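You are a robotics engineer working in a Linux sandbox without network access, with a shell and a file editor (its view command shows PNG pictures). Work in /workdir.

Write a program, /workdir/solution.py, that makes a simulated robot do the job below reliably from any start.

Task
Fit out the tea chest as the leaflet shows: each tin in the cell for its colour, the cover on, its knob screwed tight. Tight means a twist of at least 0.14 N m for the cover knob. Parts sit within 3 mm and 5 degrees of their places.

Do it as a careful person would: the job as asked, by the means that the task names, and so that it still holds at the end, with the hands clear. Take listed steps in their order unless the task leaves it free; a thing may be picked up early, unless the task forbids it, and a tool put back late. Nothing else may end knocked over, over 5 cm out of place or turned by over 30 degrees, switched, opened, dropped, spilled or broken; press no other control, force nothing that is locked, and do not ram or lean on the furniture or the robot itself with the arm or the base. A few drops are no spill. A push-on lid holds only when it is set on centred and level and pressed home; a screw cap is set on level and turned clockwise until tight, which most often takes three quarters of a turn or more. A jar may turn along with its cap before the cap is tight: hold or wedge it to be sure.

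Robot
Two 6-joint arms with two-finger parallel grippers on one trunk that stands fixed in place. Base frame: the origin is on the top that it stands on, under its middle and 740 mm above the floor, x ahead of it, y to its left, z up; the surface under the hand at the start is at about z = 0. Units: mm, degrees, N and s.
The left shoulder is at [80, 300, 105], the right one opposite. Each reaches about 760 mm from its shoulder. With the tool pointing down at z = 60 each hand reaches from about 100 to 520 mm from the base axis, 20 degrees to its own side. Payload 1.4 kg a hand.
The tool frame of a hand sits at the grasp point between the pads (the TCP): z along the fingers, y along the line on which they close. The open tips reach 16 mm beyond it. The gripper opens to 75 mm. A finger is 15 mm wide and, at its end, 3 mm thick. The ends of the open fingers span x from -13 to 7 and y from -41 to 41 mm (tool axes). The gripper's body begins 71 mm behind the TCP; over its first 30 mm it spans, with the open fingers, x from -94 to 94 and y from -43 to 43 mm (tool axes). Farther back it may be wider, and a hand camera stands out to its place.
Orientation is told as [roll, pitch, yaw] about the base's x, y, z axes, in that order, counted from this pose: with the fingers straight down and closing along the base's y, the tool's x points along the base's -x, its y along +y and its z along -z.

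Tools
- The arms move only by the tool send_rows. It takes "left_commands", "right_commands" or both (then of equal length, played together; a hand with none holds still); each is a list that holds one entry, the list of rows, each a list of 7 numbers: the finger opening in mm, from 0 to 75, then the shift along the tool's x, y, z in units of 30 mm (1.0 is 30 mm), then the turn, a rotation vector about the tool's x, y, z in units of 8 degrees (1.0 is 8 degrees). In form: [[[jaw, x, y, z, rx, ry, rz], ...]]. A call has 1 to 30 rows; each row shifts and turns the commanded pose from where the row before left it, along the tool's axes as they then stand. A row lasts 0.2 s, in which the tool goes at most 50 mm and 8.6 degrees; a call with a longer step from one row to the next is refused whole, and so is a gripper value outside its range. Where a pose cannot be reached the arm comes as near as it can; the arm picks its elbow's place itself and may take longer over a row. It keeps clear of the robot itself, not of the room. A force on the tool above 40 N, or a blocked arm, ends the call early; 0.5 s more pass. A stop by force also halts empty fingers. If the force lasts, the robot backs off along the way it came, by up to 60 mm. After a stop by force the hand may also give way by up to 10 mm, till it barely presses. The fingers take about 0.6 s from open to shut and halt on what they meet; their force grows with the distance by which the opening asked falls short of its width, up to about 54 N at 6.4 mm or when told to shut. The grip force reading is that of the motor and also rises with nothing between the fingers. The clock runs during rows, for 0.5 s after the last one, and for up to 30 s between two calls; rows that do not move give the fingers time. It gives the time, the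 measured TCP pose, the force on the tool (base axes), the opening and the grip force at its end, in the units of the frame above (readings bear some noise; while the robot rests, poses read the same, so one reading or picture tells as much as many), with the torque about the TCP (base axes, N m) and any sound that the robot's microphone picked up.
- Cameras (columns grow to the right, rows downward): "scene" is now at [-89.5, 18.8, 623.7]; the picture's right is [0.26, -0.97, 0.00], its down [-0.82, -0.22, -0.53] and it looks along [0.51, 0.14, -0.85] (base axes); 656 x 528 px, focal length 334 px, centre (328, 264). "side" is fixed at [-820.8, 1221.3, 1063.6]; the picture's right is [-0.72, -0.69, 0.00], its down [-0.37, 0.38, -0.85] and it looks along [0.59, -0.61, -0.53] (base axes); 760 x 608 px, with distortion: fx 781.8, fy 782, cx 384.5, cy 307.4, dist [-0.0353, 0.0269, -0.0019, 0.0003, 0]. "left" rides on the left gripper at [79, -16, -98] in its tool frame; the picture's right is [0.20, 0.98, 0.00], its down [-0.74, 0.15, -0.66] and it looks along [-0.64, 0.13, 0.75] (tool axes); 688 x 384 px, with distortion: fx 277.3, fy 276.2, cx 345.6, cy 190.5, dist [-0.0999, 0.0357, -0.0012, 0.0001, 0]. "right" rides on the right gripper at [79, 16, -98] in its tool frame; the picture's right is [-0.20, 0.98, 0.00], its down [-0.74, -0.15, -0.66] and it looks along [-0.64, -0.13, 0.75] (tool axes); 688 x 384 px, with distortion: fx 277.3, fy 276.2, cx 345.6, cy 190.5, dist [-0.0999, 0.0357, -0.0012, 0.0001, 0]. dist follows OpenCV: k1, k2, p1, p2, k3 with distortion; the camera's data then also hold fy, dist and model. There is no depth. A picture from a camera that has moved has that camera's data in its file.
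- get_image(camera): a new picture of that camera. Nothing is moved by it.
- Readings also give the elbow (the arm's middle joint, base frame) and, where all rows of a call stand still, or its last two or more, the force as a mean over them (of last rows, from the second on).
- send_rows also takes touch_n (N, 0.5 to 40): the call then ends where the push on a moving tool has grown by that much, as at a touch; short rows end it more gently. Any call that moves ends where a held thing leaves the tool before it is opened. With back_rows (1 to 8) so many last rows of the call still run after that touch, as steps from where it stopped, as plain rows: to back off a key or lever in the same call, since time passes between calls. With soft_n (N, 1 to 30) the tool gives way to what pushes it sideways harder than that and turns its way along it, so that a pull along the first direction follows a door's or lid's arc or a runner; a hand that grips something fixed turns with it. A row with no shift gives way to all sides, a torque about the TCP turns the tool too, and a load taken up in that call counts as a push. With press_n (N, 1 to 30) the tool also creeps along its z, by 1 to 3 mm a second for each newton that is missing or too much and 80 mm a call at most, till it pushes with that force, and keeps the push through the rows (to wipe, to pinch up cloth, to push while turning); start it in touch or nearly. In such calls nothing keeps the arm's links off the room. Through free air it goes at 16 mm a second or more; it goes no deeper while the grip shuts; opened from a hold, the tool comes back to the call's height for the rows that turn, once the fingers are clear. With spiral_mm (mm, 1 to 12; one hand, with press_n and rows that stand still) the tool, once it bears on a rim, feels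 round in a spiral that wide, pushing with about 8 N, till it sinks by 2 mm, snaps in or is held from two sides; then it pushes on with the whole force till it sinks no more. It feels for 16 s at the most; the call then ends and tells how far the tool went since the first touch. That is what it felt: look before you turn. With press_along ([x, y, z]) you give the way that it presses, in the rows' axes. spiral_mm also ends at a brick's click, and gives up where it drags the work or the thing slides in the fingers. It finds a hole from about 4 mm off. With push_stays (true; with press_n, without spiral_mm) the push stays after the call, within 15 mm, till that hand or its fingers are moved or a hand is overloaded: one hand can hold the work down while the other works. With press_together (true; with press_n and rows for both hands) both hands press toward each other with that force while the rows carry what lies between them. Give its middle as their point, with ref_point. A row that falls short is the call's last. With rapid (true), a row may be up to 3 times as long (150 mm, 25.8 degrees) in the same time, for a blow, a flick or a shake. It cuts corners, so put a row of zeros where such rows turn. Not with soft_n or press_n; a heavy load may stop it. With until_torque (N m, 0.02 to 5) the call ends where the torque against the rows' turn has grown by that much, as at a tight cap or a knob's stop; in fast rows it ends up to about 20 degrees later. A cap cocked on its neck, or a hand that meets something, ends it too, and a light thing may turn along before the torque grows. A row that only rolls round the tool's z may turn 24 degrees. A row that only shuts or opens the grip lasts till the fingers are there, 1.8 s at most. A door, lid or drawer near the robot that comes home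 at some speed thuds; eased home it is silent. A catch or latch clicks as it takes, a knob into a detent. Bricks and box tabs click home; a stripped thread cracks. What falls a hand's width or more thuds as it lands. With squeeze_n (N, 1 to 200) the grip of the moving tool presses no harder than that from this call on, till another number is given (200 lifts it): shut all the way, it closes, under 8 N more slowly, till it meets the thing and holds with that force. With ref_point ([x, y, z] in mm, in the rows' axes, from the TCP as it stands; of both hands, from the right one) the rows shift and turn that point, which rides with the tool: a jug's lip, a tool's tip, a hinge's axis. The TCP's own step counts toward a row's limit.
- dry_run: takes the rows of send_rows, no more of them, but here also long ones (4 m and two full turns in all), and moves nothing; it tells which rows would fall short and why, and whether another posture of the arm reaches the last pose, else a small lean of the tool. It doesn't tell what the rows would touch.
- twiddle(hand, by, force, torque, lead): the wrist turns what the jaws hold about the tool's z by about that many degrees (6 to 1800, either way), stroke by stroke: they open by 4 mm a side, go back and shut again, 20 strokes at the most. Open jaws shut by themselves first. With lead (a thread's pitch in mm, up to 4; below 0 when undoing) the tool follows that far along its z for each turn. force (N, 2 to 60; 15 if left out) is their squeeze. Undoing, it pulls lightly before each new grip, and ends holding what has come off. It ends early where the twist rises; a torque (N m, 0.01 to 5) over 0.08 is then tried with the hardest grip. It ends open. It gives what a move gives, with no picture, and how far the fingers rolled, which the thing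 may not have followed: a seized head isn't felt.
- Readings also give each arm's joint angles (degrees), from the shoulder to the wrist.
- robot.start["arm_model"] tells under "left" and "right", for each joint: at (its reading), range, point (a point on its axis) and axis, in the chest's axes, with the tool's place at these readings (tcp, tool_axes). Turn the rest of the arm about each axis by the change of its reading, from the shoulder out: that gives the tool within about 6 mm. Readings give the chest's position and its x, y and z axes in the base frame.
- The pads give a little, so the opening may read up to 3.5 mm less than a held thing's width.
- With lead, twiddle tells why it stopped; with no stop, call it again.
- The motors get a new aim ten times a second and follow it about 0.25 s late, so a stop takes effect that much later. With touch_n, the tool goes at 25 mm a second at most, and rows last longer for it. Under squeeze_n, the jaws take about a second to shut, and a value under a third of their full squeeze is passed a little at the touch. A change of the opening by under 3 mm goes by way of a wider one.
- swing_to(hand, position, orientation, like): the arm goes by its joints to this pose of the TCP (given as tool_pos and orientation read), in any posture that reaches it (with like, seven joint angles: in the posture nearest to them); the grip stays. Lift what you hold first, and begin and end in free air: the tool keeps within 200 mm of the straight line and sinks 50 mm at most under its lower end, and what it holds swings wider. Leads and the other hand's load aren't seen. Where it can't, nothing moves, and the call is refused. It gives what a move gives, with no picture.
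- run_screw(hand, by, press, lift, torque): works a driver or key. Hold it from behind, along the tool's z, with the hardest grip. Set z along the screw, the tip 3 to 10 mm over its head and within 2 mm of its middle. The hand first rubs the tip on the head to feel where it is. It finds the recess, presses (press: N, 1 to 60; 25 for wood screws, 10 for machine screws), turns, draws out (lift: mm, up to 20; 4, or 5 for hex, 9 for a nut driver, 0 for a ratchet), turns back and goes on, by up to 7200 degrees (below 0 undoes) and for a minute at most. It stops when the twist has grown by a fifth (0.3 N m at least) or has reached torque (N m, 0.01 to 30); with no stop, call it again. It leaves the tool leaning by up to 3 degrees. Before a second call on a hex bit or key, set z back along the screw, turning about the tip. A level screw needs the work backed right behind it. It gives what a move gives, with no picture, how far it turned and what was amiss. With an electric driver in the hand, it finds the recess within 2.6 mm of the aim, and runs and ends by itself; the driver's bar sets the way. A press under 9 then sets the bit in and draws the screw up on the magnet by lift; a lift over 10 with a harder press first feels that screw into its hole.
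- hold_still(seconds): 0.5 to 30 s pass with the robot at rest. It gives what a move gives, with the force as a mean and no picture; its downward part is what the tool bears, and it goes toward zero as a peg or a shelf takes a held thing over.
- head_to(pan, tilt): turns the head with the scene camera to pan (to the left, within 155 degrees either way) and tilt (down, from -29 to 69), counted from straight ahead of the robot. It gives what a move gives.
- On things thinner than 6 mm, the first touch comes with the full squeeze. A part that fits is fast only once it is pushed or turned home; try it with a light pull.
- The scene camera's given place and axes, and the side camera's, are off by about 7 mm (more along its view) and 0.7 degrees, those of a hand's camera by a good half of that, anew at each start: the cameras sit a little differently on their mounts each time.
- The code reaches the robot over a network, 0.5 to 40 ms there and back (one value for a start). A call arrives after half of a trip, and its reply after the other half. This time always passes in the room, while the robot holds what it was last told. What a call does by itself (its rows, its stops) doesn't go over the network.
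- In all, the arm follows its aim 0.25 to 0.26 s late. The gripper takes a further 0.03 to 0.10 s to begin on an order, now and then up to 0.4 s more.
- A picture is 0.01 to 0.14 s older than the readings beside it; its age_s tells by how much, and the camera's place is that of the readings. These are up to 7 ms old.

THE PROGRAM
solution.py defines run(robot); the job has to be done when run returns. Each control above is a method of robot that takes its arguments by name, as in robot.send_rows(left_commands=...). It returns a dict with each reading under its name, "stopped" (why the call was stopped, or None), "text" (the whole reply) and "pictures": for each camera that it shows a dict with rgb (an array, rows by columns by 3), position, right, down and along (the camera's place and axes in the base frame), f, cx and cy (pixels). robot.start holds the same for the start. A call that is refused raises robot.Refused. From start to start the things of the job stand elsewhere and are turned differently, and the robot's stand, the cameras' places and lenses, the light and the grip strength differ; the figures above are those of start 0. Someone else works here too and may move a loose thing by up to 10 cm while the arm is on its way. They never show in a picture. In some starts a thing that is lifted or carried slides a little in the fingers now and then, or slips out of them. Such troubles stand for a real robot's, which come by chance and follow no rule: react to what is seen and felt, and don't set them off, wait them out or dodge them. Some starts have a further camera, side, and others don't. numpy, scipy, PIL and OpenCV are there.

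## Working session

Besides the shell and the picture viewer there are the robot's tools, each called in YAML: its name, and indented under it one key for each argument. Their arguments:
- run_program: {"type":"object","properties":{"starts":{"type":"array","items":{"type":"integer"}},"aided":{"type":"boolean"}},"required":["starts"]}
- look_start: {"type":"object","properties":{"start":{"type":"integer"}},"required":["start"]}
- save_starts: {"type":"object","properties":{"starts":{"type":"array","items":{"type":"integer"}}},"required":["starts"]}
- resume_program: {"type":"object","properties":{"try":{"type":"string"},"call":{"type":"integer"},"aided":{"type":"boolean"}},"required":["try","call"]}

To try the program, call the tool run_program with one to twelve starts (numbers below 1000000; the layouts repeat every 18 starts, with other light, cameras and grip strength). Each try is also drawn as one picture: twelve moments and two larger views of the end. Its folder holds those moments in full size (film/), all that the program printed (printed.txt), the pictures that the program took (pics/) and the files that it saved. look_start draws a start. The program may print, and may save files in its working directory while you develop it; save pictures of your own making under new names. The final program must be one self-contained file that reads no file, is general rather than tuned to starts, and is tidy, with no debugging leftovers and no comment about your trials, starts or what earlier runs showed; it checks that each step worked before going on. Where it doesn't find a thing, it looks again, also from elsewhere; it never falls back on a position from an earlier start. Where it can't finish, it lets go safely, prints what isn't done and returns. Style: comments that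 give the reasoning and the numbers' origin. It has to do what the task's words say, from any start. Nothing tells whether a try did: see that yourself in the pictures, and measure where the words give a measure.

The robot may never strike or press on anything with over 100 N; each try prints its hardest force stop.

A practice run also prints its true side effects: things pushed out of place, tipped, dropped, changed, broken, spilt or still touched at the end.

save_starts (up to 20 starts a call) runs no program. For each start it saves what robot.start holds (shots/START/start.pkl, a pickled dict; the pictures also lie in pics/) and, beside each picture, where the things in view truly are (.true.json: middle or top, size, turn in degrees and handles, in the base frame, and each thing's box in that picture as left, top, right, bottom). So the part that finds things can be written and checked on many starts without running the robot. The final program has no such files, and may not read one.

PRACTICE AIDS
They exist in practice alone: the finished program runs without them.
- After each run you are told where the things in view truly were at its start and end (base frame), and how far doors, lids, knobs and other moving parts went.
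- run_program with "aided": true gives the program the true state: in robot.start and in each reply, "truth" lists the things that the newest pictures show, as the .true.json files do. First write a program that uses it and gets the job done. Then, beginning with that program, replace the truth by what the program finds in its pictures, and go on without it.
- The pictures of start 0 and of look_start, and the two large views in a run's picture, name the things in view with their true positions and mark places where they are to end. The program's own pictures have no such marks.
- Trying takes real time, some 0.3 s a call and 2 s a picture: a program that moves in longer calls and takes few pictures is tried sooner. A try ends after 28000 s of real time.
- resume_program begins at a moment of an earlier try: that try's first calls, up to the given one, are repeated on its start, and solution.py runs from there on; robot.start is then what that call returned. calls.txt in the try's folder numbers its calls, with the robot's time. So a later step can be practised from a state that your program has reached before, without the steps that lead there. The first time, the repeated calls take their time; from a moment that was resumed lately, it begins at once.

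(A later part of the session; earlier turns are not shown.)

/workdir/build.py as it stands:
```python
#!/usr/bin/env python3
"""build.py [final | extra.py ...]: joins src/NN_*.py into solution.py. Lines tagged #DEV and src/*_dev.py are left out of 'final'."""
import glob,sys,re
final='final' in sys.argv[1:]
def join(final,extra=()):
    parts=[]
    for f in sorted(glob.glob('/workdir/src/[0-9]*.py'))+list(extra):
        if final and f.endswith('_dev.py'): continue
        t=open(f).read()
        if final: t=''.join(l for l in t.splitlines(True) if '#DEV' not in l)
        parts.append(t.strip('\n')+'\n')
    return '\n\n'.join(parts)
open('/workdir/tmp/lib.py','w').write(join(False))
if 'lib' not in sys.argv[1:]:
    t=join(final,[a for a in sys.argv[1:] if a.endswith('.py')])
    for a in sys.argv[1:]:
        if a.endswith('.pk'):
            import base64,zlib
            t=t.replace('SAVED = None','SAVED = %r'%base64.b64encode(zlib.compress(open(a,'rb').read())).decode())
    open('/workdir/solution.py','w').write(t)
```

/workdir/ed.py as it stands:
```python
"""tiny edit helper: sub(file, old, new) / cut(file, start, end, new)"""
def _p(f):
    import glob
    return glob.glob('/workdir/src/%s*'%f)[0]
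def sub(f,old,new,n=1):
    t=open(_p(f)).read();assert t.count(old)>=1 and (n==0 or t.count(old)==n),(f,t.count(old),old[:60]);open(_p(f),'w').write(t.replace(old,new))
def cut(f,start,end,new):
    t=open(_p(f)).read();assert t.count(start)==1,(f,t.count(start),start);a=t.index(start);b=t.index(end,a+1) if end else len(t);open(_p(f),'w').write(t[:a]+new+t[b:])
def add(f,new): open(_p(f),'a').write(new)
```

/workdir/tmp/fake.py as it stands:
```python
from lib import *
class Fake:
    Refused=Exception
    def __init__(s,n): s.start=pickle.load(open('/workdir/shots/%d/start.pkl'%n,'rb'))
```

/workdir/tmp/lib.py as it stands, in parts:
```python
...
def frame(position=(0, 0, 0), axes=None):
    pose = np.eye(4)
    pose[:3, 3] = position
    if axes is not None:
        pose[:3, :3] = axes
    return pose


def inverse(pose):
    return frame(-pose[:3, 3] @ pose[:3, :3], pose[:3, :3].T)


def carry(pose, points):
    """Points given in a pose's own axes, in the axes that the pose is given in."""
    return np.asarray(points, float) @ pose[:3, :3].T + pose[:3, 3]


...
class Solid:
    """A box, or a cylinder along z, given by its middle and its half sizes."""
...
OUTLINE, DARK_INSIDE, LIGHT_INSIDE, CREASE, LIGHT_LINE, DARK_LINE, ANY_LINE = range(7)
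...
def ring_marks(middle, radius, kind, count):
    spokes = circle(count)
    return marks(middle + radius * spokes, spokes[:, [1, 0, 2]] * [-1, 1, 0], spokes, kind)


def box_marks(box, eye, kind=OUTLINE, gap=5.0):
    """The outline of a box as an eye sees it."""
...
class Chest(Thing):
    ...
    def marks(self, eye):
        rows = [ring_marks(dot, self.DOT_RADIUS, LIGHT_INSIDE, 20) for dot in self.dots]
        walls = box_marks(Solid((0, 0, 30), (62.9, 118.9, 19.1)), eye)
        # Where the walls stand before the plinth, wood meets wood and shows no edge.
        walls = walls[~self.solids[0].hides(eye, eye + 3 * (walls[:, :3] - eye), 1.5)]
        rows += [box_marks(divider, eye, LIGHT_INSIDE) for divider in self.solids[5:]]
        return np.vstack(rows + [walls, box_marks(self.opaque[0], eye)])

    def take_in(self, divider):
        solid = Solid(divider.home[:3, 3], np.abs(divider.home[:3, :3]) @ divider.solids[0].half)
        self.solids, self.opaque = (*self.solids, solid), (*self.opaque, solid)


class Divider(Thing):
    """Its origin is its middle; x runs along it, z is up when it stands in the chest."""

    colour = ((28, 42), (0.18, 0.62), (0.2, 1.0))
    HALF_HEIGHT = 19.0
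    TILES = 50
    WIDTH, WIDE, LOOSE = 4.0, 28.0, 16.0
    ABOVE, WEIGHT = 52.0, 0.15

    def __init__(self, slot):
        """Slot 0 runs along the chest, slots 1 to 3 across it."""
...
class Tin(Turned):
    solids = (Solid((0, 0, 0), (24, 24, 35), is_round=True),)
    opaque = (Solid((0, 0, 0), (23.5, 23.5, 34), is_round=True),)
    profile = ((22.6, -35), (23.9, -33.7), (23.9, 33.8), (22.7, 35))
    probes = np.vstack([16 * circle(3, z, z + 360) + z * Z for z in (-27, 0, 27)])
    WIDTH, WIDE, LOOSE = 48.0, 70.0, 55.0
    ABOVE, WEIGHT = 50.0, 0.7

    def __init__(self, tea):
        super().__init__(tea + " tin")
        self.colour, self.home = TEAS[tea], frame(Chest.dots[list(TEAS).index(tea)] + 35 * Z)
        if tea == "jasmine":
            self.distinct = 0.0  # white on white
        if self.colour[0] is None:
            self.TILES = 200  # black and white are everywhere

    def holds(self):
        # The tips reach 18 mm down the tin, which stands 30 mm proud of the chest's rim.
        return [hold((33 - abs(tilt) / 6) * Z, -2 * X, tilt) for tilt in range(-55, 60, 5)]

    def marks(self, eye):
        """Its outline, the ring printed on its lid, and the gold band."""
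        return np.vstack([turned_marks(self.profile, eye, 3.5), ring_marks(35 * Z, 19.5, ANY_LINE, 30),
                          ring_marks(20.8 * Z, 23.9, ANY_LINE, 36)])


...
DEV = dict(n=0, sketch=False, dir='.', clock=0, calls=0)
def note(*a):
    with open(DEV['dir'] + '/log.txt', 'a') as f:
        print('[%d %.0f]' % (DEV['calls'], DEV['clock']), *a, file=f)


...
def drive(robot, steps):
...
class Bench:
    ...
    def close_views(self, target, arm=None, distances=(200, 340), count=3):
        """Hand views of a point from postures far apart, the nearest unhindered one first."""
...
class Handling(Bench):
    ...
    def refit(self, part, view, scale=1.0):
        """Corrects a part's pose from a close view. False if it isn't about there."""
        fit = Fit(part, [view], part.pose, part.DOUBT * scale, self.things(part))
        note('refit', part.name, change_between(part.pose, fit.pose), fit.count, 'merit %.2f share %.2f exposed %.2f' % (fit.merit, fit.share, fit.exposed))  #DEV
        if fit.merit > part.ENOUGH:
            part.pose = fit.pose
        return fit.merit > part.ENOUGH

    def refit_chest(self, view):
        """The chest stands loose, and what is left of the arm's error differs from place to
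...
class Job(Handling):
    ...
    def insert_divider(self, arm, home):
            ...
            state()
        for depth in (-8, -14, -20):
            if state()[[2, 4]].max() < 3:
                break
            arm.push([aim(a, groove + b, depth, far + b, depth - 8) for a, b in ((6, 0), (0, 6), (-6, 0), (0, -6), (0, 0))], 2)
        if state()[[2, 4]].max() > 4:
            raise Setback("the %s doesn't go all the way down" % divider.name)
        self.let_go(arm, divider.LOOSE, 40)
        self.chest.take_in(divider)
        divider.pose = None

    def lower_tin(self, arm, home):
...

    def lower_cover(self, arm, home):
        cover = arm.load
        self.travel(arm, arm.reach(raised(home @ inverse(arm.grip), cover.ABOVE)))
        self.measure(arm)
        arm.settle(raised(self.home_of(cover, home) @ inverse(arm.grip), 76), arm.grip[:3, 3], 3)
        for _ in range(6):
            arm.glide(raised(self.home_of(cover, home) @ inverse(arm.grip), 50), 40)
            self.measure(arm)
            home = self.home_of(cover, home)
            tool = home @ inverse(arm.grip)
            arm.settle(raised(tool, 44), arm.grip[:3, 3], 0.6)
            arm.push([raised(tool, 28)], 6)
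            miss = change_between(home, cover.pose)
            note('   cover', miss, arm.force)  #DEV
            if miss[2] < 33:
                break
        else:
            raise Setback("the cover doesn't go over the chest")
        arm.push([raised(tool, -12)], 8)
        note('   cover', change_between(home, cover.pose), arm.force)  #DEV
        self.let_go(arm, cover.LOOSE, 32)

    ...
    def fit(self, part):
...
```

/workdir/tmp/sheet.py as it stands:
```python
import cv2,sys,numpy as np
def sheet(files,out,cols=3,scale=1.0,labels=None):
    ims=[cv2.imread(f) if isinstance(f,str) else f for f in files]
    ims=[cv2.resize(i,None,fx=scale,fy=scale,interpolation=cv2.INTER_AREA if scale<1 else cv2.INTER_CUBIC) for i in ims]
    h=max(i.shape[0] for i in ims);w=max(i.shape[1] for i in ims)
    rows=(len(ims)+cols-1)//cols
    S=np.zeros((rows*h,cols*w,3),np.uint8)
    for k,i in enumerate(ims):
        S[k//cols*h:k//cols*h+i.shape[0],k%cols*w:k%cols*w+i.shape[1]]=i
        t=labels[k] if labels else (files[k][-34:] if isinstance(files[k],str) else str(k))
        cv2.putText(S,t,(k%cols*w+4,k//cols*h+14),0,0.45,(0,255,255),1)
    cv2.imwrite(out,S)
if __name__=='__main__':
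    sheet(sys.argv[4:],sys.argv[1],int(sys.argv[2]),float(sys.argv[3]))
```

```bash
cd /workdir && cat src/60_bench.py; cat tmp/off.py; cat tmp/lay.py
```

```text
# ---------------------------------------------------------------- the workplace


class Bench:
    """What is known of the workplace, and how the arms get about and look around in it."""

    def __init__(self, robot):
        self.robot, self.dice = robot, np.random.default_rng(1)
        self.arms = [Arm(robot, "left"), Arm(robot, "right")]
        self.chest, self.cover, self.knob = Chest("tea chest"), Cover("cover"), Knob("knob")
        self.dividers = [Divider(slot) for slot in range(4)]
        self.tins = [Tin(tea) for tea in TEAS]
        self.parts = [*self.dividers, *self.tins, self.cover, self.knob]  # in the leaflet's order
        head = np.array(robot.start["pictures"]["scene"]["position"])
        self.mast = [rod("mast", 0 * Z, 75 * Z, 48), rod("mast", 60 * Z, head - [45, 0, 110], 26),
                     rod("mast", head - [45, 0, 130], head + [-20, 0, 60], 50)]
        self.fixtures = [Thing("worktop", frame(), [Solid((0, 0, -50), (2000, 2000, 50))]), *self.mast]
        self.board = self.leaflet = self.spots = None
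        self.racks, self.views, self.done = [], [], []
        # While something hasn't been found, it may be anywhere, and as high as the cover's stud.
        self.unseen = [Thing("unseen", frame(), [Solid((0, 0, 0), (2000, 2000, 100))])]
        self.ceiling = True

    def place_fixtures(self):
        """The board lies under the chest, the leaflet leans behind it, and walls stand
        behind and to the right of the worktop."""
        kit = frame(self.chest.place * [1, 1, 0], self.chest.pose[:3, :3])
        self.board = Thing("board", kit, [Solid((25, 0, 0), (160, 430, BOARD_TOP))])
        self.leaflet = Thing("leaflet", nudged(kit, [196, 0, 0, 0, 30, 0]), [Solid((20, 0, 160), (20, 190, 160))])
        walls = Thing("walls", kit, [Solid((0, -720, 0), (2000, 100, 2000)), Solid((490, 0, 0), (100, 2000, 2000))])
        self.fixtures += [self.board, self.leaflet, walls]
        self.spots = self.grounded(carry(kit, np.mgrid[-330:340:4, -570:580:4, 0:1].reshape(3, -1).T))
        for thing in (self.leaflet, self.mast[0], *[arm.body()[1] for arm in self.arms]):
            self.spots = self.spots[thing.distance(self.spots + 10 * Z) > 0]

    def grounded(self, points):
        """The points of the worktop or the board that lie under some points."""
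        flat = points * [1.0, 1, 0]
        return flat + BOARD_TOP * Z * (self.board.distance(flat) < 0)[..., None]

    def things(self, *left_out):
        return [thing for thing in (self.chest, *self.parts, *self.racks)
                if thing.pose is not None and thing not in left_out]

    def other(self, arm):
        return self.arms[arm is self.arms[0]]

    def obstacles(self, arm, *left_out):
        """All that may be in an arm's way, but for the other arm, which can give way."""
        return self.things(arm.load, *left_out) + self.fixtures + self.unseen * self.ceiling + arm.body()[:2]

    # ------------------------------------------------------------ getting about

    def travel(self, arm, joints):
        other, obstacles = self.other(arm), self.obstacles(arm)
        speed = 150 if arm.load else 220
        way = arm.route(joints, obstacles + other.body())
        for swing in (0, -25, -50):
            if way and arm.clearances([joints], other.body())[0] > 70:
                break
            aside = REST + [swing, 0, 0, 0, 0, 0]
            if other.clearances([aside], self.fixtures)[0] > 20:
                other.move(other.route(aside, self.obstacles(other) + arm.body()) or [other.joints], 220)
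                way = arm.route(joints, obstacles + other.body())
        if not way:
            raise Setback("there is no free way for the %s arm" % arm.name)
        arm.move(way, speed)

    def rest(self, arm):
        if np.abs(arm.joints - REST)[1:].max() > 3:
            self.travel(arm, REST)

    def vantages(self, arm, target, distances, count):
        """Free postures, chosen at random, from which the hand's camera sees a point just
        past the fingertips."""
        dice, mount, found = self.dice, arm.calibration.mount(), []
        outward = heading(target - shoulder(arm.side))
        for _ in range(count):
            axes = (spin(outward * Z) @ spin([dice.uniform(-40, 40), dice.uniform(-50, 5), 0])
                    @ spin(dice.uniform(-115, 115) * Z) @ TOOL_DOWN)
            sight = axes @ mount[:3, :3] @ unit([dice.uniform(-0.3, 0.3), -0.3, 1])
            eye = target - sight * dice.uniform(*distances)
            if sight[2] < -0.6:
                joints = arm.calibration.joints(frame(eye - axes @ mount[:3, 3], axes))
                if leeway(joints) > 6:
                    found.append(joints)
        if not found:
            return np.empty((0, 6))
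        cargo = carry(arm.grip, arm.load.skin()) if arm.load else None
        return np.array(found)[arm.clearances(found, self.obstacles(arm), cargo=cargo) > 40]

    # ------------------------------------------------------------ looking

    def hand_view(self, arm):
        arm.play([arm.aim])  # lets the joints come to rest
        view = arm.view()
        view.screens += [*self.other(arm).body(), *arm.body()[:2], *self.mast, self.leaflet]
        return view

    def scene_views(self):
        for pan in (0, 40, -40):
            self.robot.head_to(pan=pan, tilt=58)
            self.robot.hold_still(seconds=0.5)  # a picture is older than its camera's pose
            picture = self.robot.get_image(camera="scene")["pictures"]["scene"]
            view = View(picture)
            view.screens = [*self.arms[0].body(), *self.arms[1].body(), *self.mast[:2]]
            keep(None, view, picture)  #DEV
            yield view

    def close_views(self, target, arm=None, distances=(200, 340), count=3):
        """Hand views of a point from postures far apart, the nearest unhindered one first."""
        arms = [arm] if arm else sorted(self.arms, key=lambda one: length(target - shoulder(one.side)))
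        for arm in arms:
            postures = self.vantages(arm, target, distances, 250)
            if len(postures):
                break
        else:
            return
        mount = arm.calibration.mount()
        around = target + 22 * circle(6)
        screens = [thing for thing in self.things() if thing.distance(target) > 5] + self.mast
        hidden = np.array([np.any([thing.hides((arm.calibration.tool(joints) @ mount)[:3, 3], around, 0)
                                   | np.zeros(6, bool) for thing in screens], 0).sum() for joints in postures])
        cost = 40 * hidden + np.abs(postures - arm.joints).max(1)
        for _ in range(count):
            joints = postures[cost.argmin()]
            cost = cost + 200 * np.exp(-length(postures - joints) / 60)
            self.travel(arm, joints)
            yield self.hand_view(arm)

    def sweep(self, arm, count):
        """Takes hand views of the parts of the worktop that have been seen least."""
        points = self.spots[::97] + 30 * Z
        postures = np.vstack([self.vantages(arm, target, (260, 400), 60)
                              for target in self.dice.choice(points, 60)])
        trial, mount, gains = self.hand_view(arm), arm.calibration.mount(), []
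        seen = sum(view.sharpness(points) for view in (trial, *self.views))
        for joints in postures:
            trial.pose = arm.calibration.tool(joints) @ mount
            gains.append(trial.sharpness(points))
        chosen = []
        for _ in range(count):
            best = np.exp(-(seen + gains) / 1.5).sum(1).argmin()
            seen = seen + gains[best]
            gains[best] = 0 * seen
            chosen.append(postures[best])
        self.views += self.tour(arm, chosen)

    def tour(self, arm, postures):
        """Hand views from some postures, always going on to the nearest one."""
        while postures:
            postures.sort(key=lambda joints: -np.abs(joints - arm.joints).max())
            self.travel(arm, postures.pop())
            yield self.hand_view(arm)

    def spot(self, part, views, near=None):
        """Searches views for a part, everywhere or around a point."""
        others = self.things(part)
        places = self.spots if near is None else self.spots[length(self.spots - near) < 150]
        merit, pose = 0, None
        for rests in (part.rests(), part.upsets()):
            if rests and merit < part.SURE:
                verdicts = [borne_out(part, views, guess, others)
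                            for guess in guesses_for(part, views, rests, places, others)]
                merit, pose = max([(merit, pose), *verdicts], key=lambda verdict: verdict[0])
        part.pose = pose if merit > part.ENOUGH else None
        note('spot', part.name, '%.2f' % merit, None if pose is None else (pose[:3, 3], pose[:3, 2]))  #DEV
        return part.pose is not None

    def find(self, parts):
        """Looks from more and more places until all the parts are found."""
        for _ in range(3):
            for arm in self.arms:
                self.sweep(arm, 4)
                self.rest(arm)
            self.views += self.scene_views()
            # The plainest colours come last, when all else that looks like them is known.
            for part in sorted(parts, key=lambda one: (one is self.knob, one.colour[0] is None)):
                if part.pose is None:
                    self.spot(part, self.views)
            if all(part.pose is not None for part in parts):
                break
        self.views = []

    def find_again(self, part):
        """Looks for a part that has been moved or has fallen: first around its last place."""
        near, part.pose, self.ceiling, views = self.grounded(part.place), None, True, []
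        for target in (near, *(near + 70 * circle(3))):
            views += self.close_views(target + 30 * Z, count=1 if views else 3)
            if views and self.spot(part, views, near):
                break
        else:
            self.views = views
            self.find([part])
        self.ceiling = False

    def find_chest(self):
        places = np.mgrid[150:560:5, -500:500:5, BOARD_TOP:BOARD_TOP + 1].reshape(3, -1).T
        for swing in (0, 25):  # the second time with the hands elsewhere
            for arm in self.arms:
                arm.move([arm.lifted(arm.joints, 60), REST + [swing, 0, 0, 0, 0, 0]], 220)
            for view in self.scene_views():
                for guess in guesses_for(self.chest, [view], self.chest.rests(), places):
                    fit = Fit(self.chest, [view], guess, [5, 5, 8, 1, 1, 3])
                    note('chest', fit.pose[:3, 3], fit.merit, fit.exposed)  #DEV
                    if fit.merit > 0.4 and fit.exposed > 0.5:
                        # Its height is known, and tells how far along the line of sight it is.
                        middle = view.on_level(view.project(carry(fit.pose, 20 * Z)), BOARD_TOP + 20)[0]
                        self.chest.pose = frame(middle - 20 * Z, spin(heading(fit.pose[:3, 0]) * Z))
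                        return self.place_fixtures()
        raise Setback("the tea chest is nowhere to be seen")

    # ------------------------------------------------------------ calibrating

    def sight_chest(self, arm, view):
        """Notes how a view shows the chest, for the arm's calibration."""
        known, guess = len(arm.calibration.sightings), self.chest.pose
        if known < 3:  # the error may still be more than from dot to dot
            places = self.spots[length(self.spots - self.chest.place) < 90]
            guess = (guesses_for(self.chest, [view], self.chest.rests(), places) + [guess])[0]
        fit = Fit(self.chest, [view], guess, np.array([12, 12, 10, 2.5, 2.5, 3]) / (1 + known / 4))
        fit = Fit(self.chest, [view], fit.pose, [3, 3, 3, 1, 1, 1])
        note('sight', arm.name, change_between(self.chest.pose, fit.pose), fit.count, '%.2f' % fit.share)  #DEV
        if fit.count < 90 or fit.share < 0.7:
            return False
        weight = Calibration.weight(fit.spread, [0.3] * 3 + [0.06] * 3)
        arm.calibration.sightings.append(
            ((arm.joints, arm.lean), self.chest.pose, inverse(view.pose) @ fit.pose, weight))
        return True

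    def calibrate(self, arm):
        """Looks at the chest from postures as unlike each other as can be, and fits the
        arm's errors to what it sees of the chest and of its own fingers."""
        self.rest(self.other(arm))
        postures = self.vantages(arm, self.chest.place + 20 * Z, (220, 350), 900)
        # The first view, made with all errors still in, is the one nearest to the rest posture.
        chosen = [postures[length(postures - REST).argmin()]]
        while len(chosen) < 10:
            apart = np.min([length((postures - one) / postures.std(0)) for one in chosen], 0)
            chosen.append(postures[apart.argmax()])
        views = []
        for view in self.tour(arm, chosen):
            views.append((view, arm.joints, arm.lean))
            if self.sight_chest(arm, view):
                arm.calibration.see_fingers(view, arm.opening)
                arm.calibration.solve()
        for view, *posture in views:
            view.screens[0].pose = arm.calibration.tool(*posture)
            view.pose = view.screens[0].pose @ arm.calibration.mount()
            self.views.append(view)
        misses = arm.calibration.misses()
        note('calibrated', arm.name, arm.calibration.values, 'misses', np.sqrt((misses ** 2).mean(1)))  #DEV

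    def survey(self):
        self.find_chest()
        for arm in self.arms[::-1]:
            self.calibrate(arm)
        # All places count from the chest as the scene camera saw it, a few cm off at worst.
        # The arms' feet show by how much, and the mast stands between them.
        for piece in self.mast:
            piece.pose[:2, 3] += np.mean([arm.calibration.values[6:8] for arm in self.arms], 0)
        self.find(self.parts)
        self.ceiling = False
from lib import *
import glob
from sheet import sheet
from lay import layout
from fake import Fake
class A(Arm):
    def __init__(s,side,joints,opening,values):
        s.side,s.joints,s.opening,s.lean=side,joints,opening,np.zeros(6);s.calibration=Calibration(side);s.calibration.values=values
def load(run,n,values=None):
    run=glob.glob('/workdir/runs/%s*'%run)[0]
    d=pickle.load(open('%s/v%03d.pkl'%(run,n),'rb'));N=sorted(int(f.split('/v')[-1][:-4]) for f in glob.glob(run+'/v*.pkl'));f=sorted(glob.glob(run+'/pics/*.png'),key=lambda f:int(f.split('/')[-1].split('_')[0]))[N.index(n)-len(N)]
    d['picture']['rgb']=cv2.imread(f)[...,::-1].copy()
    arms=[A(*a) for a in d['arms']]
    if values and 'side' in d:
        c=Calibration(d['side']);c.values=values[d['side']];d['tool']=c.tool(d['joints'],d['lean']);d['pose']=d['tool']@c.mount()
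    v=View(d['picture'],d['pose']);v.d=d;v.arms=arms;v.n=n
    v.screens=[Hand(d['side'],d['opening'],d['tool'])]+arms[d['side']>0].body() if 'side' in d else arms[0].body()+arms[1].body()
    return v
def numbers(run): return sorted(int(f.split('/v')[-1][:-4]) for f in glob.glob('/workdir/runs/%s*/v*.pkl'%run))
def img(v,s=2,g=.6): return cv2.resize((np.clip(v.rgb[...,::-1]*1.2,0,1)**g*255).astype(np.uint8),None,fx=s,fy=s,interpolation=cv2.INTER_CUBIC)
def dots(im,v,P,s=2,c=(0,255,0),r=1):
    for p in v.project(P): cv2.circle(im,tuple(int(x) for x in np.clip(((p+.5)*s-.5)*16,-1e6,1e6)),int(16*r),c,-1,cv2.LINE_AA,4)
def rect(v,o,a,b,ra,rb,s=4,grid=10,g=.5):
    A_,B_=np.meshgrid(np.arange(ra[0],ra[1],1/s),np.arange(rb[0],rb[1],1/s))
    im=sample(img(v,4,g),(v.project(o+A_[...,None]*a+B_[...,None]*b)+.5)*4-.5).copy()
    for x in range(-200,200,grid):
        for y in range(-200,200,grid):
            cv2.circle(im,(int((x-ra[0])*s),int((y-rb[0])*s)),2 if x==0 or y==0 else 1,(0,0,255) if x%(5*grid)==0 or y%(5*grid)==0 else (0,200,0),-1)
    return im
def bench(run,label='cal'):
    f=sorted(glob.glob('/workdir/runs/%s*/ck_*_%s.pk'%(run,label)))[-1]
    job=restored(Fake(int(run.split('start')[1])%18),open(f,'rb').read());return job,DEV['calls']
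def true_of(s,part,job):
    from lay import Y0
    key={'cover':'chest cover','knob':'cover knob'}.get(part.name,part.name.split()[0])
    L=[l for l in layout(s%18) if l['name'].startswith(key)]
    kit=job.board.pose
    return [(carry(kit,np.array(l['centre'])-[338,Y0[s%18],48*(part.name=='cover')]),l['tilt'],l['yaw']) for l in L]
import json,glob,pickle
Y0=[215,115,-185,215,15,15,115,15,-85,-85,15,-35,65,115,15,15,115,15]
def layout(s):
    T={}
    for f in glob.glob(f'/workdir/shots/{s}/pics/*.true.json'):
        d=json.load(open(f))
        for t in d['things']:
            T[(t['name'],tuple(t['centre']))]=t
    return list(T.values())
if __name__=='__main__':
  for s in range(18):
    L=layout(s);y0=Y0[s]
    o=[]
    for nm in 'breakfast ginger lemon mint jasmine earl berry assam'.split()+['chest cover','cover knob']:
        t=[t for t in L if t['name'].startswith(nm)]
        if not t: o.append('?');continue
        t=t[0];c=t['centre'];o.append('%d,%d%s'%(c[0],c[1],('/t%d'%t['tilt'] if t['tilt'] else '')+('/y%d'%t['yaw'] if t['tilt']>45 or nm=='chest cover' else '')))
    print(s,'y0=%d'%y0,' | '.join(o))
```

```bash
cd /workdir && python3 tmp/lay.py; ./lg 015 'assamtin' 220 | head -70; ls runs/015_start4 | head -80; nproc
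```

```text
0 y0=215 126,46 | 184,146/t14 | 103,-155 | 367,40 | 443,-28 | 246,-280 | 294,-55 | 206,0 | 443,507/y-90 | 119,503
1 y0=115 450,-247 | 185,255/t15 | 364,-136 | 182,-133/t13 | 150,-319/t90/y-82 | 364,-377 | 286,-241 | 620,-171 | 443,407/y-90 | 218,53
2 y0=-185 427,-544 | 215,-332 | 153,-605/t90/y88 | 315,-571 | 515,-482 | 155,-512/t90/y89 | 257,-413 | 415,-453 | 443,107/y-90 | 86,-91
3 y0=215 337,-200 | 336,-12 | 216,-55 | 310,-106 | 138,28 | 482,15 | 518,-138 | 171,272 | 449,578/y105 | 352,387
4 y0=15 252,-454 | 248,-205 | 262,-359 | 73,-116 | 174,-160 | 491,-151 | 466,-349 | 353,-267 | 443,307/y-90 | 159,-116
5 y0=15 372,-159 | 211,-121 | 116,-191 | 256,-260 | 268,-469/t90/y-176 | 481,-293 | 156,-290 | 453,-366 | 519,369/y-35 | 132,262/t180/y150
6 y0=115 522,-164 | 229,-236 | 131,-139 | 181,-23/t12 | 420,-113 | 257,-341/t11 | 392,-341 | 457,-238 | 478,471/t3/y-93 | 324,515
7 y0=15 353,-386 | 374,-164 | 299,-180 | 454,-171 | 454,-336 | 179,-145/t12 | 65,-70 | 138,-377 | 443,307/y-90 | 115,28
8 y0=-85 156,-296 | 461,-277 | 352,-374 | 368,-567/t90/y-180 | 182,-94/t13 | 567,-400/t90/y-93 | 445,-487 | 122,-195 | 534,248/t3/y4 | 205,108
9 y0=-85 368,-411 | 211,-111 | 244,-284 | 340,-331 | 260,-555 | 448,-280 | 231,-476 | 127,-141 | 462,291/y72 | 251,314
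10 y0=15 306,-356 | 356,-274 | 550,-278/t11 | 384,-493 | 478,-195 | 470,-280 | 131,-67 | 428,-345 | 443,307/y-90 | 191,229
11 y0=-35 436,-403 | 466,-267 | 210,-82 | 61,-138 | 154,-163/t90/y93 | 376,-227 | 340,-402 | 207,-482/t15 | 458,318/y-89 | 231,138
12 y0=65 435,-279 | 269,-341 | 571,-242 | 244,-254 | 452,-426 | 480,-92 | 353,-329 | 404,-133 | 443,357/y-90 | 131,3
13 y0=115 135,-193 | 110,88 | 465,-216 | 482,-59 | 180,-24/t12 | 102,-1 | 548,-141/t11 | 429,-141 | 514,479/t3/y43 | 174,60
14 y0=15 329,-492 | 183,-285/t13 | 543,-273/t13 | 270,-303 | 365,-241 | 451,-346 | 278,-210 | 163,-177 | 468,403/y108 | 238,218
15 y0=15 75,-139 | 153,-11/t90/y90 | 316,-262 | 418,-462/t90/y177 | 140,-123 | 477,-163 | 513,-289 | 263,-164 | 443,307/y-90 | 210,109
16 y0=115 243,-367 | 91,-100 | 357,-150 | 185,-125/t15 | 379,-265 | 261,-241 | 150,-4/t90/y84 | 341,-379 | 502,444/y161 | 75,143
17 y0=15 177,-313/t11 | 266,-327 | 347,-356 | 332,-480 | 128,-89 | 440,-200 | 213,-438/t12 | 482,-277 | 500,340/y-177 | 414,211
calls.txt
ck_357_heldjasminetin.pk
ck_375_jasminetin.pk
ck_390_heldearlgreytin.pk
ck_408_earlgreytin.pk
ck_416_heldberrytin.pk
ck_429_berrytin.pk
ck_437_heldassamtin.pk
ck_451_assamtin.pk
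ck_459_heldcover.pk
ck_465_lost.pk
ck_482_heldcover.pk
ck_488_heldcover.pk
ck_494_heldcover.pk
ck_500_heldcover.pk
film
film.png
log.txt
moves.txt
pics
printed.txt
solution.py
v338.pkl
v341.pkl
v344.pkl
v348.pkl
v353.pkl
v361.pkl
v379.pkl
v394.pkl
v412.pkl
v420.pkl
v433.pkl
v441.pkl
v455.pkl
v464.pkl
v468.pkl
v471.pkl
v474.pkl
v478.pkl
v485.pkl
v488.pkl
v491.pkl
v494.pkl
v497.pkl
v500.pkl
v503.pkl
v506.pkl
2
```

View /workdir/start0/pics/000_scene.png

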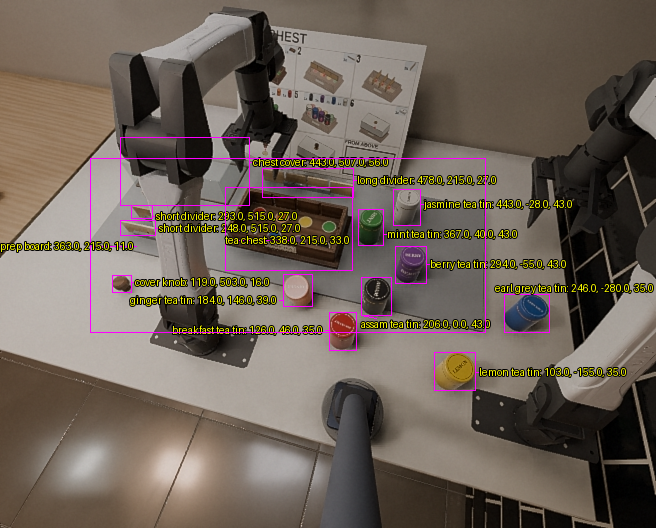

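```bash
cd /workdir && ./lg 015 'CHECKPOINT assam' 220 | head -50; sed -n '/^45[2-9]/,/^466/p' runs/015_start4/moves.txt | sed 's/  */ /g' | cut -c1-200; sed -n 452,466p runs/015_start4/calls.txt | cut -c1-160
```

```text
[451 618] CHECKPOINT assam tin real 156 cpu 18
[451 618] plan cover 98 108 6.1
[451 618] -> left home 6.1 tilt 25 [-2.5 2.09 100.22] [-5 17 90 58 72 -43.] [44 15 90 53 90 4.]
[455 623] refit cover [0.38 -0.21 -0.7 0.02 0.27 -0.07] 120 merit 0.90 share 0.90 exposed 0.60
[456 624] settled 0 [-0.84 -0.04 -0.27] [-0.05 0.18 -0.03]
[457 626] at hold [-0.82 1.01 -0.35 -0.28 -0.11 0.11]
[458 627] gripped 4.8 [-0.17 -1.11 0.12 0.18 -0.02 0.05]
[459 628] CHECKPOINT held cover real 164 cpu 19
[461 636] REPLY send_rows stopped in row 11 (left hand): the held thing left the tool; the commanded pose is now the measured one {'heard': 'thud', 'stopped in row 11 (left hand)': 'the held thing left the tool; the comm
[461 636] SETBACK the left arm stopped in row 11 (left hand): the held thing left the tool; the commanded pose is now the measured one
[464 638] load cover [10.3 0.78 7.19 1.48 3.3 -2.17] 44 0.28 [0.3 0.16 0.23 0.08 0.15 0.15] w 0.0
[465 640] CHECKPOINT lost real 177 cpu 22
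[474 656] spot cover 0.73 (([419.97, 277.85, 7.95]), ([-0., -0., 1.]))
[474 656] plan cover 91 108 6.1
[474 656] -> left home 6.1 tilt 25 [-2.5 2.09 100.22] [-1 19 87 59 72 -42.] [44 15 90 53 90 4.]
[478 662] refit cover [0.15 -0.81 -0.29 -0.03 -0.01 0.03] 130 merit 0.94 share 0.94 exposed 0.62
[479 663] settled 0 [-0.23 -1.76 3.44] [-0.22 -0.38 -0.01]
[480 665] at hold [0.74 0.42 -0.57 0.01 0.3 -0.11]
[481 666] gripped 4.6 [-1.29 -0.2 -1.43 -0.19 -0.31 -0.06]
[482 668] CHECKPOINT held cover real 196 cpu 25
[485 673] load cover [-1.19 1.06 -2.65 0.27 0.43 0.01] 144 0.95 [0.09 0.07 0.08 0.03 0.04 0.04] w 4.8
[485 673] chest [1.01 0.09 -1.62 -0.15 0.04 -0.35] 26 0.93 [0.27 0.18 0.32 0.2 0.25 0.17]
[485 673] SETBACK the chest isn't where it was
[488 676] load cover [0.02 0.03 0.01 0 -0.03 0.04] 145 0.96 [0.08 0.07 0.08 0.03 0.04 0.04] w 4.8
[488 676] CHECKPOINT held cover real 205 cpu 26
[491 677] load cover [0.02 0.02 -0 0.01 0.02 -0.01] 142 0.93 [0.09 0.07 0.08 0.03 0.04 0.04] w 4.8
[491 677] chest [0.58 0.41 -1.3 -0.2 0.08 -0.29] 28 0.93 [0.26 0.16 0.31 0.19 0.25 0.16]
[491 677] SETBACK the chest isn't where it was
[494 680] load cover [-0.01 0.01 -0.01 0.01 -0.02 0.02] 141 0.93 [0.08 0.07 0.08 0.03 0.04 0.04] w 4.8
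[494 680] CHECKPOINT held cover real 211 cpu 26
[497 682] load cover [0.05 -0.01 -0.02 0.01 -0.01 0.01] 135 0.89 [0.09 0.07 0.08 0.03 0.04 0.04] w 4.8
[497 682] chest [0.4 0.72 -0.92 -0.28 0.02 -0.46] 24 0.92 [0.31 0.17 0.39 0.22 0.26 0.2]
[497 682] SETBACK the chest isn't where it was
[500 684] load cover [-0.01 0.04 0.04 0.01 -0.01 -0.] 145 0.96 [0.08 0.07 0.08 0.03 0.04 0.04] w 4.8
[500 684] CHECKPOINT held cover real 216 cpu 27
[503 686] load cover [0.04 -0.02 0.01 0.01 -0.02 0.02] 144 0.95 [0.08 0.07 0.08 0.03 0.04 0.04] w 4.8
[503 686] chest [-0.39 -0.32 -1.13 -0.28 0.11 -0.31] 23 0.96 [0.34 0.22 0.45 0.23 0.27 0.23]
[503 686] SETBACK the chest isn't where it was
[506 688] load cover [-0.02 0.09 -0.01 -0.03 -0.01 0.01] 145 0.95 [0.08 0.06 0.08 0.03 0.04 0.04] w 4.8
[506 688] Traceback (most recent call last):
 File "solution.py", line 1080, in drive
 steps(job)
 ~~~~~^^^^^
 File "solution.py", line 2013, in steps
 job.fit(p)
 ~~~~~~~^^^
 File "solution.py", line 1980, in fit
 raise Setback("the %s doesn't get to its place" % part.name)
<run_path>.Setback: the cover doesn't get to its place

452 l at [404. 303.9 166.3] q [ -5. 18. 75. 72. 72. -43.] lag [-0.3 0.32 -0.11 -0.97 -0.26 -0.36] F [-4.1 -1.6 -2.9] M [0.03 0.11 0.01] w 74.7
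453 l at [409.1 304.5 146.4] q [ -5. 17. 80. 67. 72. -43.] lag [-0.31 -0.97 0.75 -0.56 -0.03 0.29] F [2.9 0.4 1.5] M [-0.03 0.04 -0.06] w 74.7
454 l at [409.1 304.6 146.1] q [ -5. 17. 80. 67. 72. -43.] lag [-0.29 -1.03 0.76 -0.58 -0.04 0.29] F [2.5 0. 1.3] M [-0.04 0.04 -0.02] w 74.7
456 l at [407.9 305.1 130.9] q [ -5. 17. 84. 63. 72. -43.] lag [-0.03 -0.64 0.36 -0.35 0.07 0.11] F [0.8 0.1 0.2] M [ 0.08 0.03 -0.04] w 30.0
457 l at [408.3 305.5 108.3] q [ -5. 17. 89. 58. 72. -43.] lag [ 0.1 -0.14 0.41 -0.24 0.08 -0.07] F [0.7 0.5 2.1] M [0. 0.08 0.06] w 30.0
458 l at [408. 304.3 108.9] q [ -5. 17. 90. 58. 72. -43.] lag [ 0.02 -0.03 0.37 -0.28 0.27 -0.07] F [1. 0.2 2.4] M [-0.01 0.12 -0.02] w 4.8
459 l at [404.9 304.1 134.5] q [ -5. 17. 83. 65. 72. -43.] lag [-0.06 -0.39 -1.64 -0.03 -0.03 0.15] F [-3.7 0. -4.7] M [-0.04 -0.01 0. ] w 4.8
460 r at [ 187.9 -303.6 249.3] q [ -1. -40. 104. 75. 89. -1.] lag [ 0.77 -0.14 0.55 0.38 0.61 0.26] F [ 0.4 -1. 0.7] M [ 0.08 -0.08 0.01] w 54.7
461 l at [372.6 152. 278. ] q [ 20. 13. 57. 79. 80. -19.] lag [24.75 4.4 9.38 -7.98 10.7 23.3 ] F [-0.2 1.2 -0.5] M [-0.08 0.02 0. ] w 0.0
462 l at [370.9 154.2 313.3] q [ 19. 11. 53. 79. 79. -20.] lag [ 0.22 -1.1 -1.02 0.04 -0.31 0.11] F [-0.6 -0.4 -2.4] M [-0.03 -0.04 0.05] w 0.0
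463 l at [371. 154.3 313.5] q [ 19. 11. 53. 79. 79. -20.] lag [ 0.2 -1.13 -0.95 0.02 -0.41 0.11] F [-0.9 -0. -2. ] M [ 0.02 -0.05 0.02] w 0.0
465 l at [370.1 153.5 317.3] q [ 19. 11. 53. 79. 79. -20.] lag [ 0.19 -0.84 -0.75 0.03 -0.1 0.31] F [-0.6 -0.2 -1.6] M [-0.05 0.03 0. ] w 74.9
466 l at [317.4 144.5 167.1] q [27. 10. 84. 73. 95. 15.] lag [ 0.84 -0.66 -0.26 -0.53 0.46 0.62] F [ 1.3 -0.5 2.7] M [ 0. 0.06 -0.01] w 74.9
452 621.3 s send_rows
453 622.4 s send_rows
454 623.2 s send_rows
455 623.2 s get_image
456 624.3 s send_rows
457 625.6 s send_rows
458 626.8 s send_rows
459 628.1 s send_rows
460 632.5 s send_rows
461 636.1 s send_rows
462 637.5 s send_rows
463 638.2 s send_rows
464 638.2 s get_image
465 640.0 s send_rows
466 642.5 s send_rows
```

View /workdir/runs/015_start4/film.png

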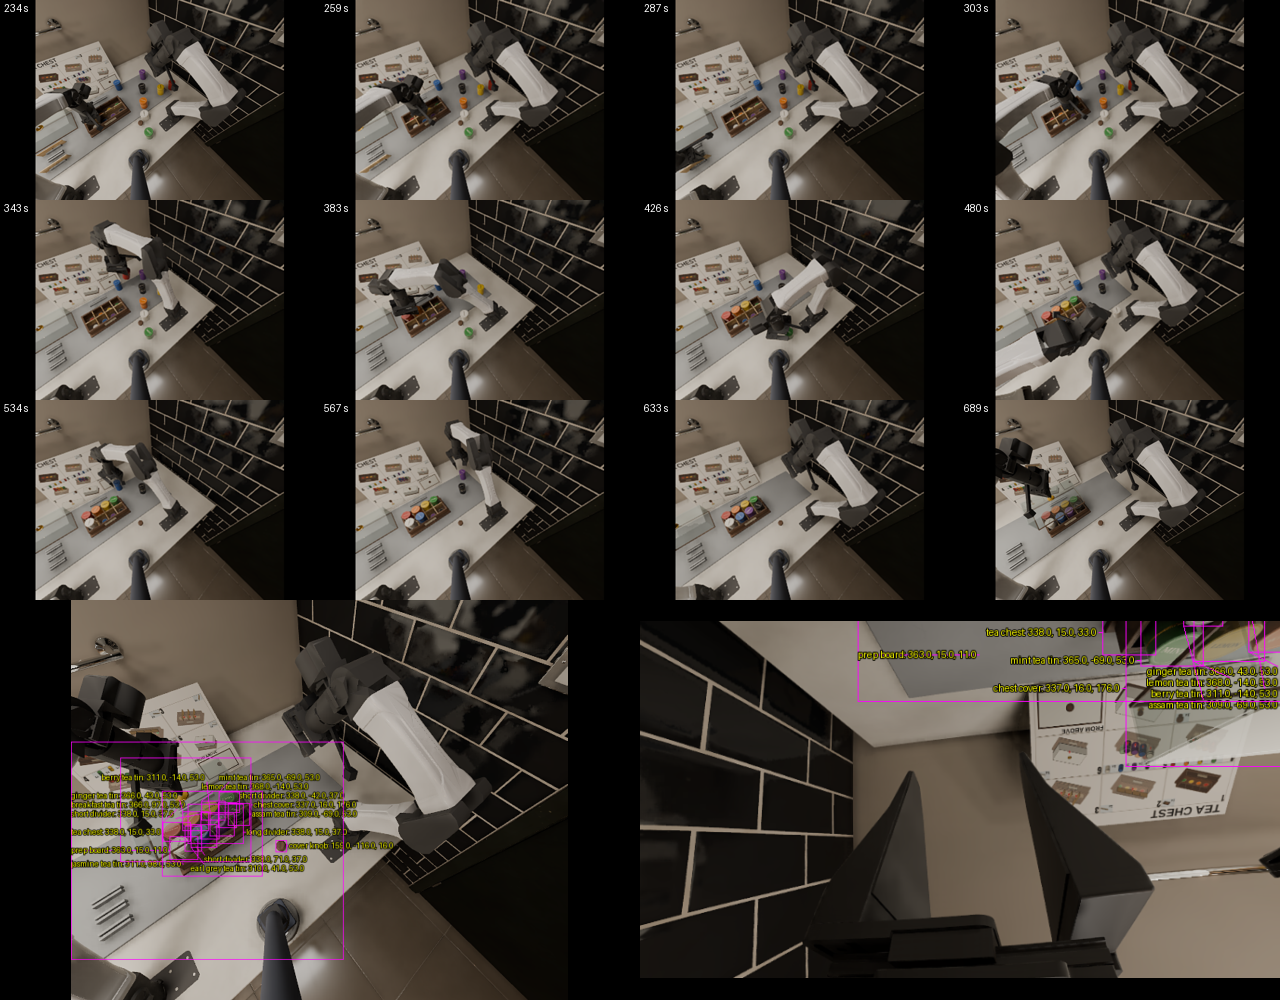

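```bash
cd /workdir && cat runs/015_start4/printed.txt | head; cat > tmp/x.py <<'EOF'
from ed import *
sub('40','''        rows += [box_marks(divider, eye, LIGHT_INSIDE) for divider in self.solids[5:]]
''','''        rows += [ring_marks(part.middle + 35 * Z, Tin.RING, ANY_LINE, 16) if part.is_round
                 else box_marks(part, eye, LIGHT_INSIDE) for part in self.solids[5:]]
''')
cut('40','    def take_in(self, divider):','\n\nclass Divider','''    def take_in(self, part):
        """From now on, a divider or a tin counts as a piece of the chest."""
        inside, shape = inverse(self.pose) @ part.pose, part.solids[0]
        half = shape.half if shape.is_round else np.abs(inside[:3, :3].round()) @ shape.half
        solid = Solid(inside[:3, 3], half, shape.is_round)
        self.solids, self.opaque, part.pose = (*self.solids, solid), (*self.opaque, solid), None
''')
sub('40','ring_marks(35 * Z, 19.5, ANY_LINE, 30)','ring_marks(35 * Z, self.RING, ANY_LINE, 30)')
sub('40','''    ABOVE, WEIGHT = 50.0, 0.7
''','''    ABOVE, WEIGHT = 50.0, 0.7
    RING = 19.5
''')
sub('80','''        self.chest.take_in(divider)
        divider.pose = None
''','''        divider.pose = home
        self.chest.take_in(divider)
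''')
sub('80','''    def lower_cover(self, arm, home):
''','''    def check_tins(self):
        """From over the cover's stud, the tins hide nearly all of the chest. So they are
        measured in it from the side, and their lids then stand in for it."""
        places = collections.defaultdict(list)
        for view in self.close_views(self.chest.place + 60 * Z, distances=(200, 280)):
            if self.refit_chest(view):
                for tin in self.tins:
                    if self.refit(tin, view, [0.5, 0.5, 0.3, 0.1, 0.1, 1]):
                        places[tin].append(carry(inverse(self.chest.pose), tin.place))
        for tin in self.tins:
            note('   in cell', tin.name, *(places[tin] - tin.home[:3, 3]))  #DEV
            tin.pose = self.chest.pose @ frame(np.mean(places[tin], 0))
            self.chest.take_in(tin)

    def lower_cover(self, arm, home):
''')
EOF
PYTHONPATH=. python3 tmp/x.py; cat > tmp/e3.py <<'EOF'
def run(robot):
    def steps(job):
        job.check_tins()
        job.fit(job.cover)
        job.fit(job.knob)
    drive(robot, steps)
EOF
./build.py tmp/e3.py runs/015_start4/ck_451_assamtin.pk
```

```text
(no output)
```

resume_program:
  try: "015_start4"
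  call: 451

```text
start 4: the program ran to its end; ended at 707 s after 64 calls; force stops 0; side effects: tc knob is still touched; picture: runs/016_start4/film.png
truly, at the start (base frame, mm): long divider middle [478.0, 15.0, 27.0], turned -90.0 degrees; short divider middle [248.0, 315.0, 27.0], turned -90.0 degrees; short divider middle [293.0, 315.0, 27.0], turned -90.0 degrees; short divider middle [338.0, 315.0, 27.0], turned -90.0 degrees; breakfast tea tin middle [252.0, -454.0, 35.0], turned 116.0 degrees; ginger tea tin middle [248.0, -205.0, 43.0], turned -147.0 degrees; lemon tea tin middle [262.0, -359.0, 43.0], turned -37.0 degrees; mint tea tin middle [73.0, -116.0, 35.0], turned -175.0 degrees; jasmine tea tin middle [174.0, -160.0, 35.0], turned -28.0 degrees; earl grey tea tin middle [491.0, -151.0, 43.0], turned 75.0 degrees; berry tea tin middle [466.0, -349.0, 43.0], turned 16.0 degrees; assam tea tin middle [353.0, -267.0, 43.0], turned -106.0 degrees; chest cover middle [443.0, 307.0, 56.0], turned -90.0 degrees; cover knob middle [159.0, -116.0, 16.0], turned 15.0 degrees; prep board middle [363.0, 15.0, 11.0], turned -90.0 degrees; tea chest middle [338.0, 15.0, 33.0], turned -90.0 degrees
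truly, at the end (base frame, mm): long divider middle [338.0, 15.0, 37.0], turned -90.0 degrees; short divider middle [338.0, -42.0, 37.0], turned 180.0 degrees; short divider middle [338.0, 71.0, 37.0], turned 180.0 degrees; short divider middle [338.0, 15.0, 37.0], turned -180.0 degrees; breakfast tea tin middle [366.0, 97.0, 53.0], turned 76.0 degrees; ginger tea tin middle [366.0, 43.0, 53.0], turned -57.0 degrees; lemon tea tin middle [368.0, -14.0, 53.0], turned 80.0 degrees; mint tea tin middle [365.0, -69.0, 53.0], turned 73.0 degrees; jasmine tea tin middle [312.0, 97.0, 53.0], turned 147.0 degrees; earl grey tea tin middle [309.0, 42.0, 53.0], turned -173.0 degrees; berry tea tin middle [311.0, -13.0, 53.0], turned 112.0 degrees; assam tea tin middle [310.0, -70.0, 53.0], turned -148.0 degrees; chest cover middle [337.0, 14.0, 66.0], turned -90.0 degrees; cover knob middle [337.0, 14.0, 123.0], turned 52.0 degrees; tea chest middle [338.0, 15.0, 33.0], turned -90.0 degrees; prep board middle [363.0, 15.0, 11.0], turned -90.0 degrees
```

```bash
cd /workdir && ./lg 016 | grep -v "refit .* tin"
```

```text
[455 626] chest [0.28 0.38 -0.01 -0.09 -0.09 -0.2] 58 0.98 [0.1 0.56 0.42 0.19 0.24 0.07]
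[458 633] chest [0.23 0.52 -1.19 -0.06 0.19 -0.03] 106 0.90 [0.08 0.1 0.21 0.14 0.16 0.06]
[461 641] chest [-0.6 -0.77 -1.47 -0.29 0.27 0.07] 121 0.90 [0.1 0.09 0.31 0.11 0.19 0.05]
[461 641] in cell breakfast tin [0.04 -2.01 0.1] [-0.26 -1.91 0.83] [1.54 -1.04 0.81]
[461 641] in cell ginger tin [0.33 -0.81 -0.19] [0.56 -0.56 -0.29] [0.71 -0.87 -0.41]
[461 641] in cell lemon tin [2.11 -0.68 0.27] [2.16 -1.1 0.28] [2.35 -1.23 -0.]
[461 641] in cell mint tin [-1.07 -0.4 -0.33] [-1.19 0.06 0.09] [-1.1 0.1 0.34]
[461 641] in cell jasmine tin [2.3 -1.86 0.3] [1.99 -1.24 0.42] [2.56 -0.62 0.24]
[461 641] in cell earl grey tin [-1.03 -0.9 0.02] [-0.48 -0.23 -1.31] [-0.55 -1.49 -1.53]
[461 641] in cell berry tin [0.93 0.97 0.61] [0.82 -0.29 0.06] [0.96 -0.43 -0.06]
[461 641] in cell assam tin [-0.22 -0.44 -0.03] [-0.01 -0.81 0.14]
[461 641] plan cover 98 109 4.7
[461 641] -> left home 4.7 tilt 25 [-2.82 1.63 100.22] [-4 15 92 54 75 -32.] [45 15 89 54 94 13.]
[465 648] refit cover [0.57 0.03 0.21 -0.02 0.2 -0.02] 121 merit 0.88 share 0.88 exposed 0.61
[466 650] settled 0 [-0.17 0.78 0.92] [0.03 0.04 0.12]
[467 651] at hold [-0.57 -0.92 -0.1 0.05 -0.08 0.32]
[468 652] gripped 4.8 [-0.16 0.5 0.02 -0.19 -0.04 0.04]
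[469 654] CHECKPOINT held cover real 27 cpu 5
[472 660] load cover [-0.42 0.17 -0.72 -0.04 0.21 0.32] 143 0.97 [0.11 0.06 0.08 0.03 0.04 0.06] w 4.8
[472 660] chest [0.76 -0.01 -1.3 -0.16 -0.06 0.12] 114 0.85 [0.2 0.1 0.15 0.1 0.14 0.09]
[473 661] settled 0 [1.02 -1.75 2.4] [-0.29 -0.56 -0.1]
[476 663] load cover [0.07 0.07 0 0.08 0.01 -0.04] 66 0.92 [0.15 0.06 0.11 0.04 0.08 0.09] w 4.8
[476 663] chest [0.18 0.2 -1.06 -0.09 -0.02 -0.02] 143 0.89 [0.16 0.07 0.1 0.06 0.11 0.06]
[485 670] settled 7 [0.53 -0.55 0.82] [-0.24 0.32 0.03]
[486 672] cover [-0.93 -0.79 27.39 0.03 -0.17 -0.08] [1.4 -2.2 -1.2]
[487 674] cover [0.83 -1.67 -0.86 -0.53 -0.78 0.01] [-0.1 -0.4 6.8]
[490 678] CHECKPOINT cover real 49 cpu 7
[490 678] plan knob 34 27 3.9
[490 678] -> right home 3.9 tilt 15 [2.07 0 14.73] [64 -14 137 48 102 59.] [49 28 67 68 91 8.]
[494 684] refit knob [-0.49 -0.17 -0.98 -0.39 0.45 -0.] 61 merit 0.95 share 0.95 exposed 1.00
[495 685] settled 0 [-1.12 -1.02 -1.96] [-0.14 0.21 0.14]
[496 686] at hold [0.78 -0.4 1.67 0.48 0.25 -0.13]
[499 689] settled 2 [-0.05 -0.34 -0.16] [-0.22 0.1 0.2]
[500 690] gripped 28.3 [0.65 -0.88 0.02 -0.08 0.13 -0.21]
[501 691] CHECKPOINT held knob real 59 cpu 10
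[505 698] load knob [-1.21 0.21 0.19 0.1 1.01 0.] 39 0.97 [0.49 0.1 0.42 0.24 0.45 0.2] w 28.3
[505 698] refit cover [-0.17 0.75 1.8 0.77 0.18 0.55] 51 merit 0.55 share 0.85 exposed 0.26
[510 702] settled 4 [0.38 0.34 -1.08] [-0.23 -0.06 -0.06]
[511 704] knob [-0.52 -0.06 8.92 -0.05 0.03 0.31] [1.8 2.4 1.8]
[512 705] knob [-0.58 -0.09 6.45 -0.1 0.45 0.21] [2 2.1 2.1]
[513 706] knob [-0.65 -0.1 6.04 -0.14 0.93 0.21] [3.9 1.6 5.]
[513 706] CHECKPOINT on stud real 77 cpu 11
[515 707] CHECKPOINT knob real 78 cpu 11
[515 707] END real 78 cpu 11
```

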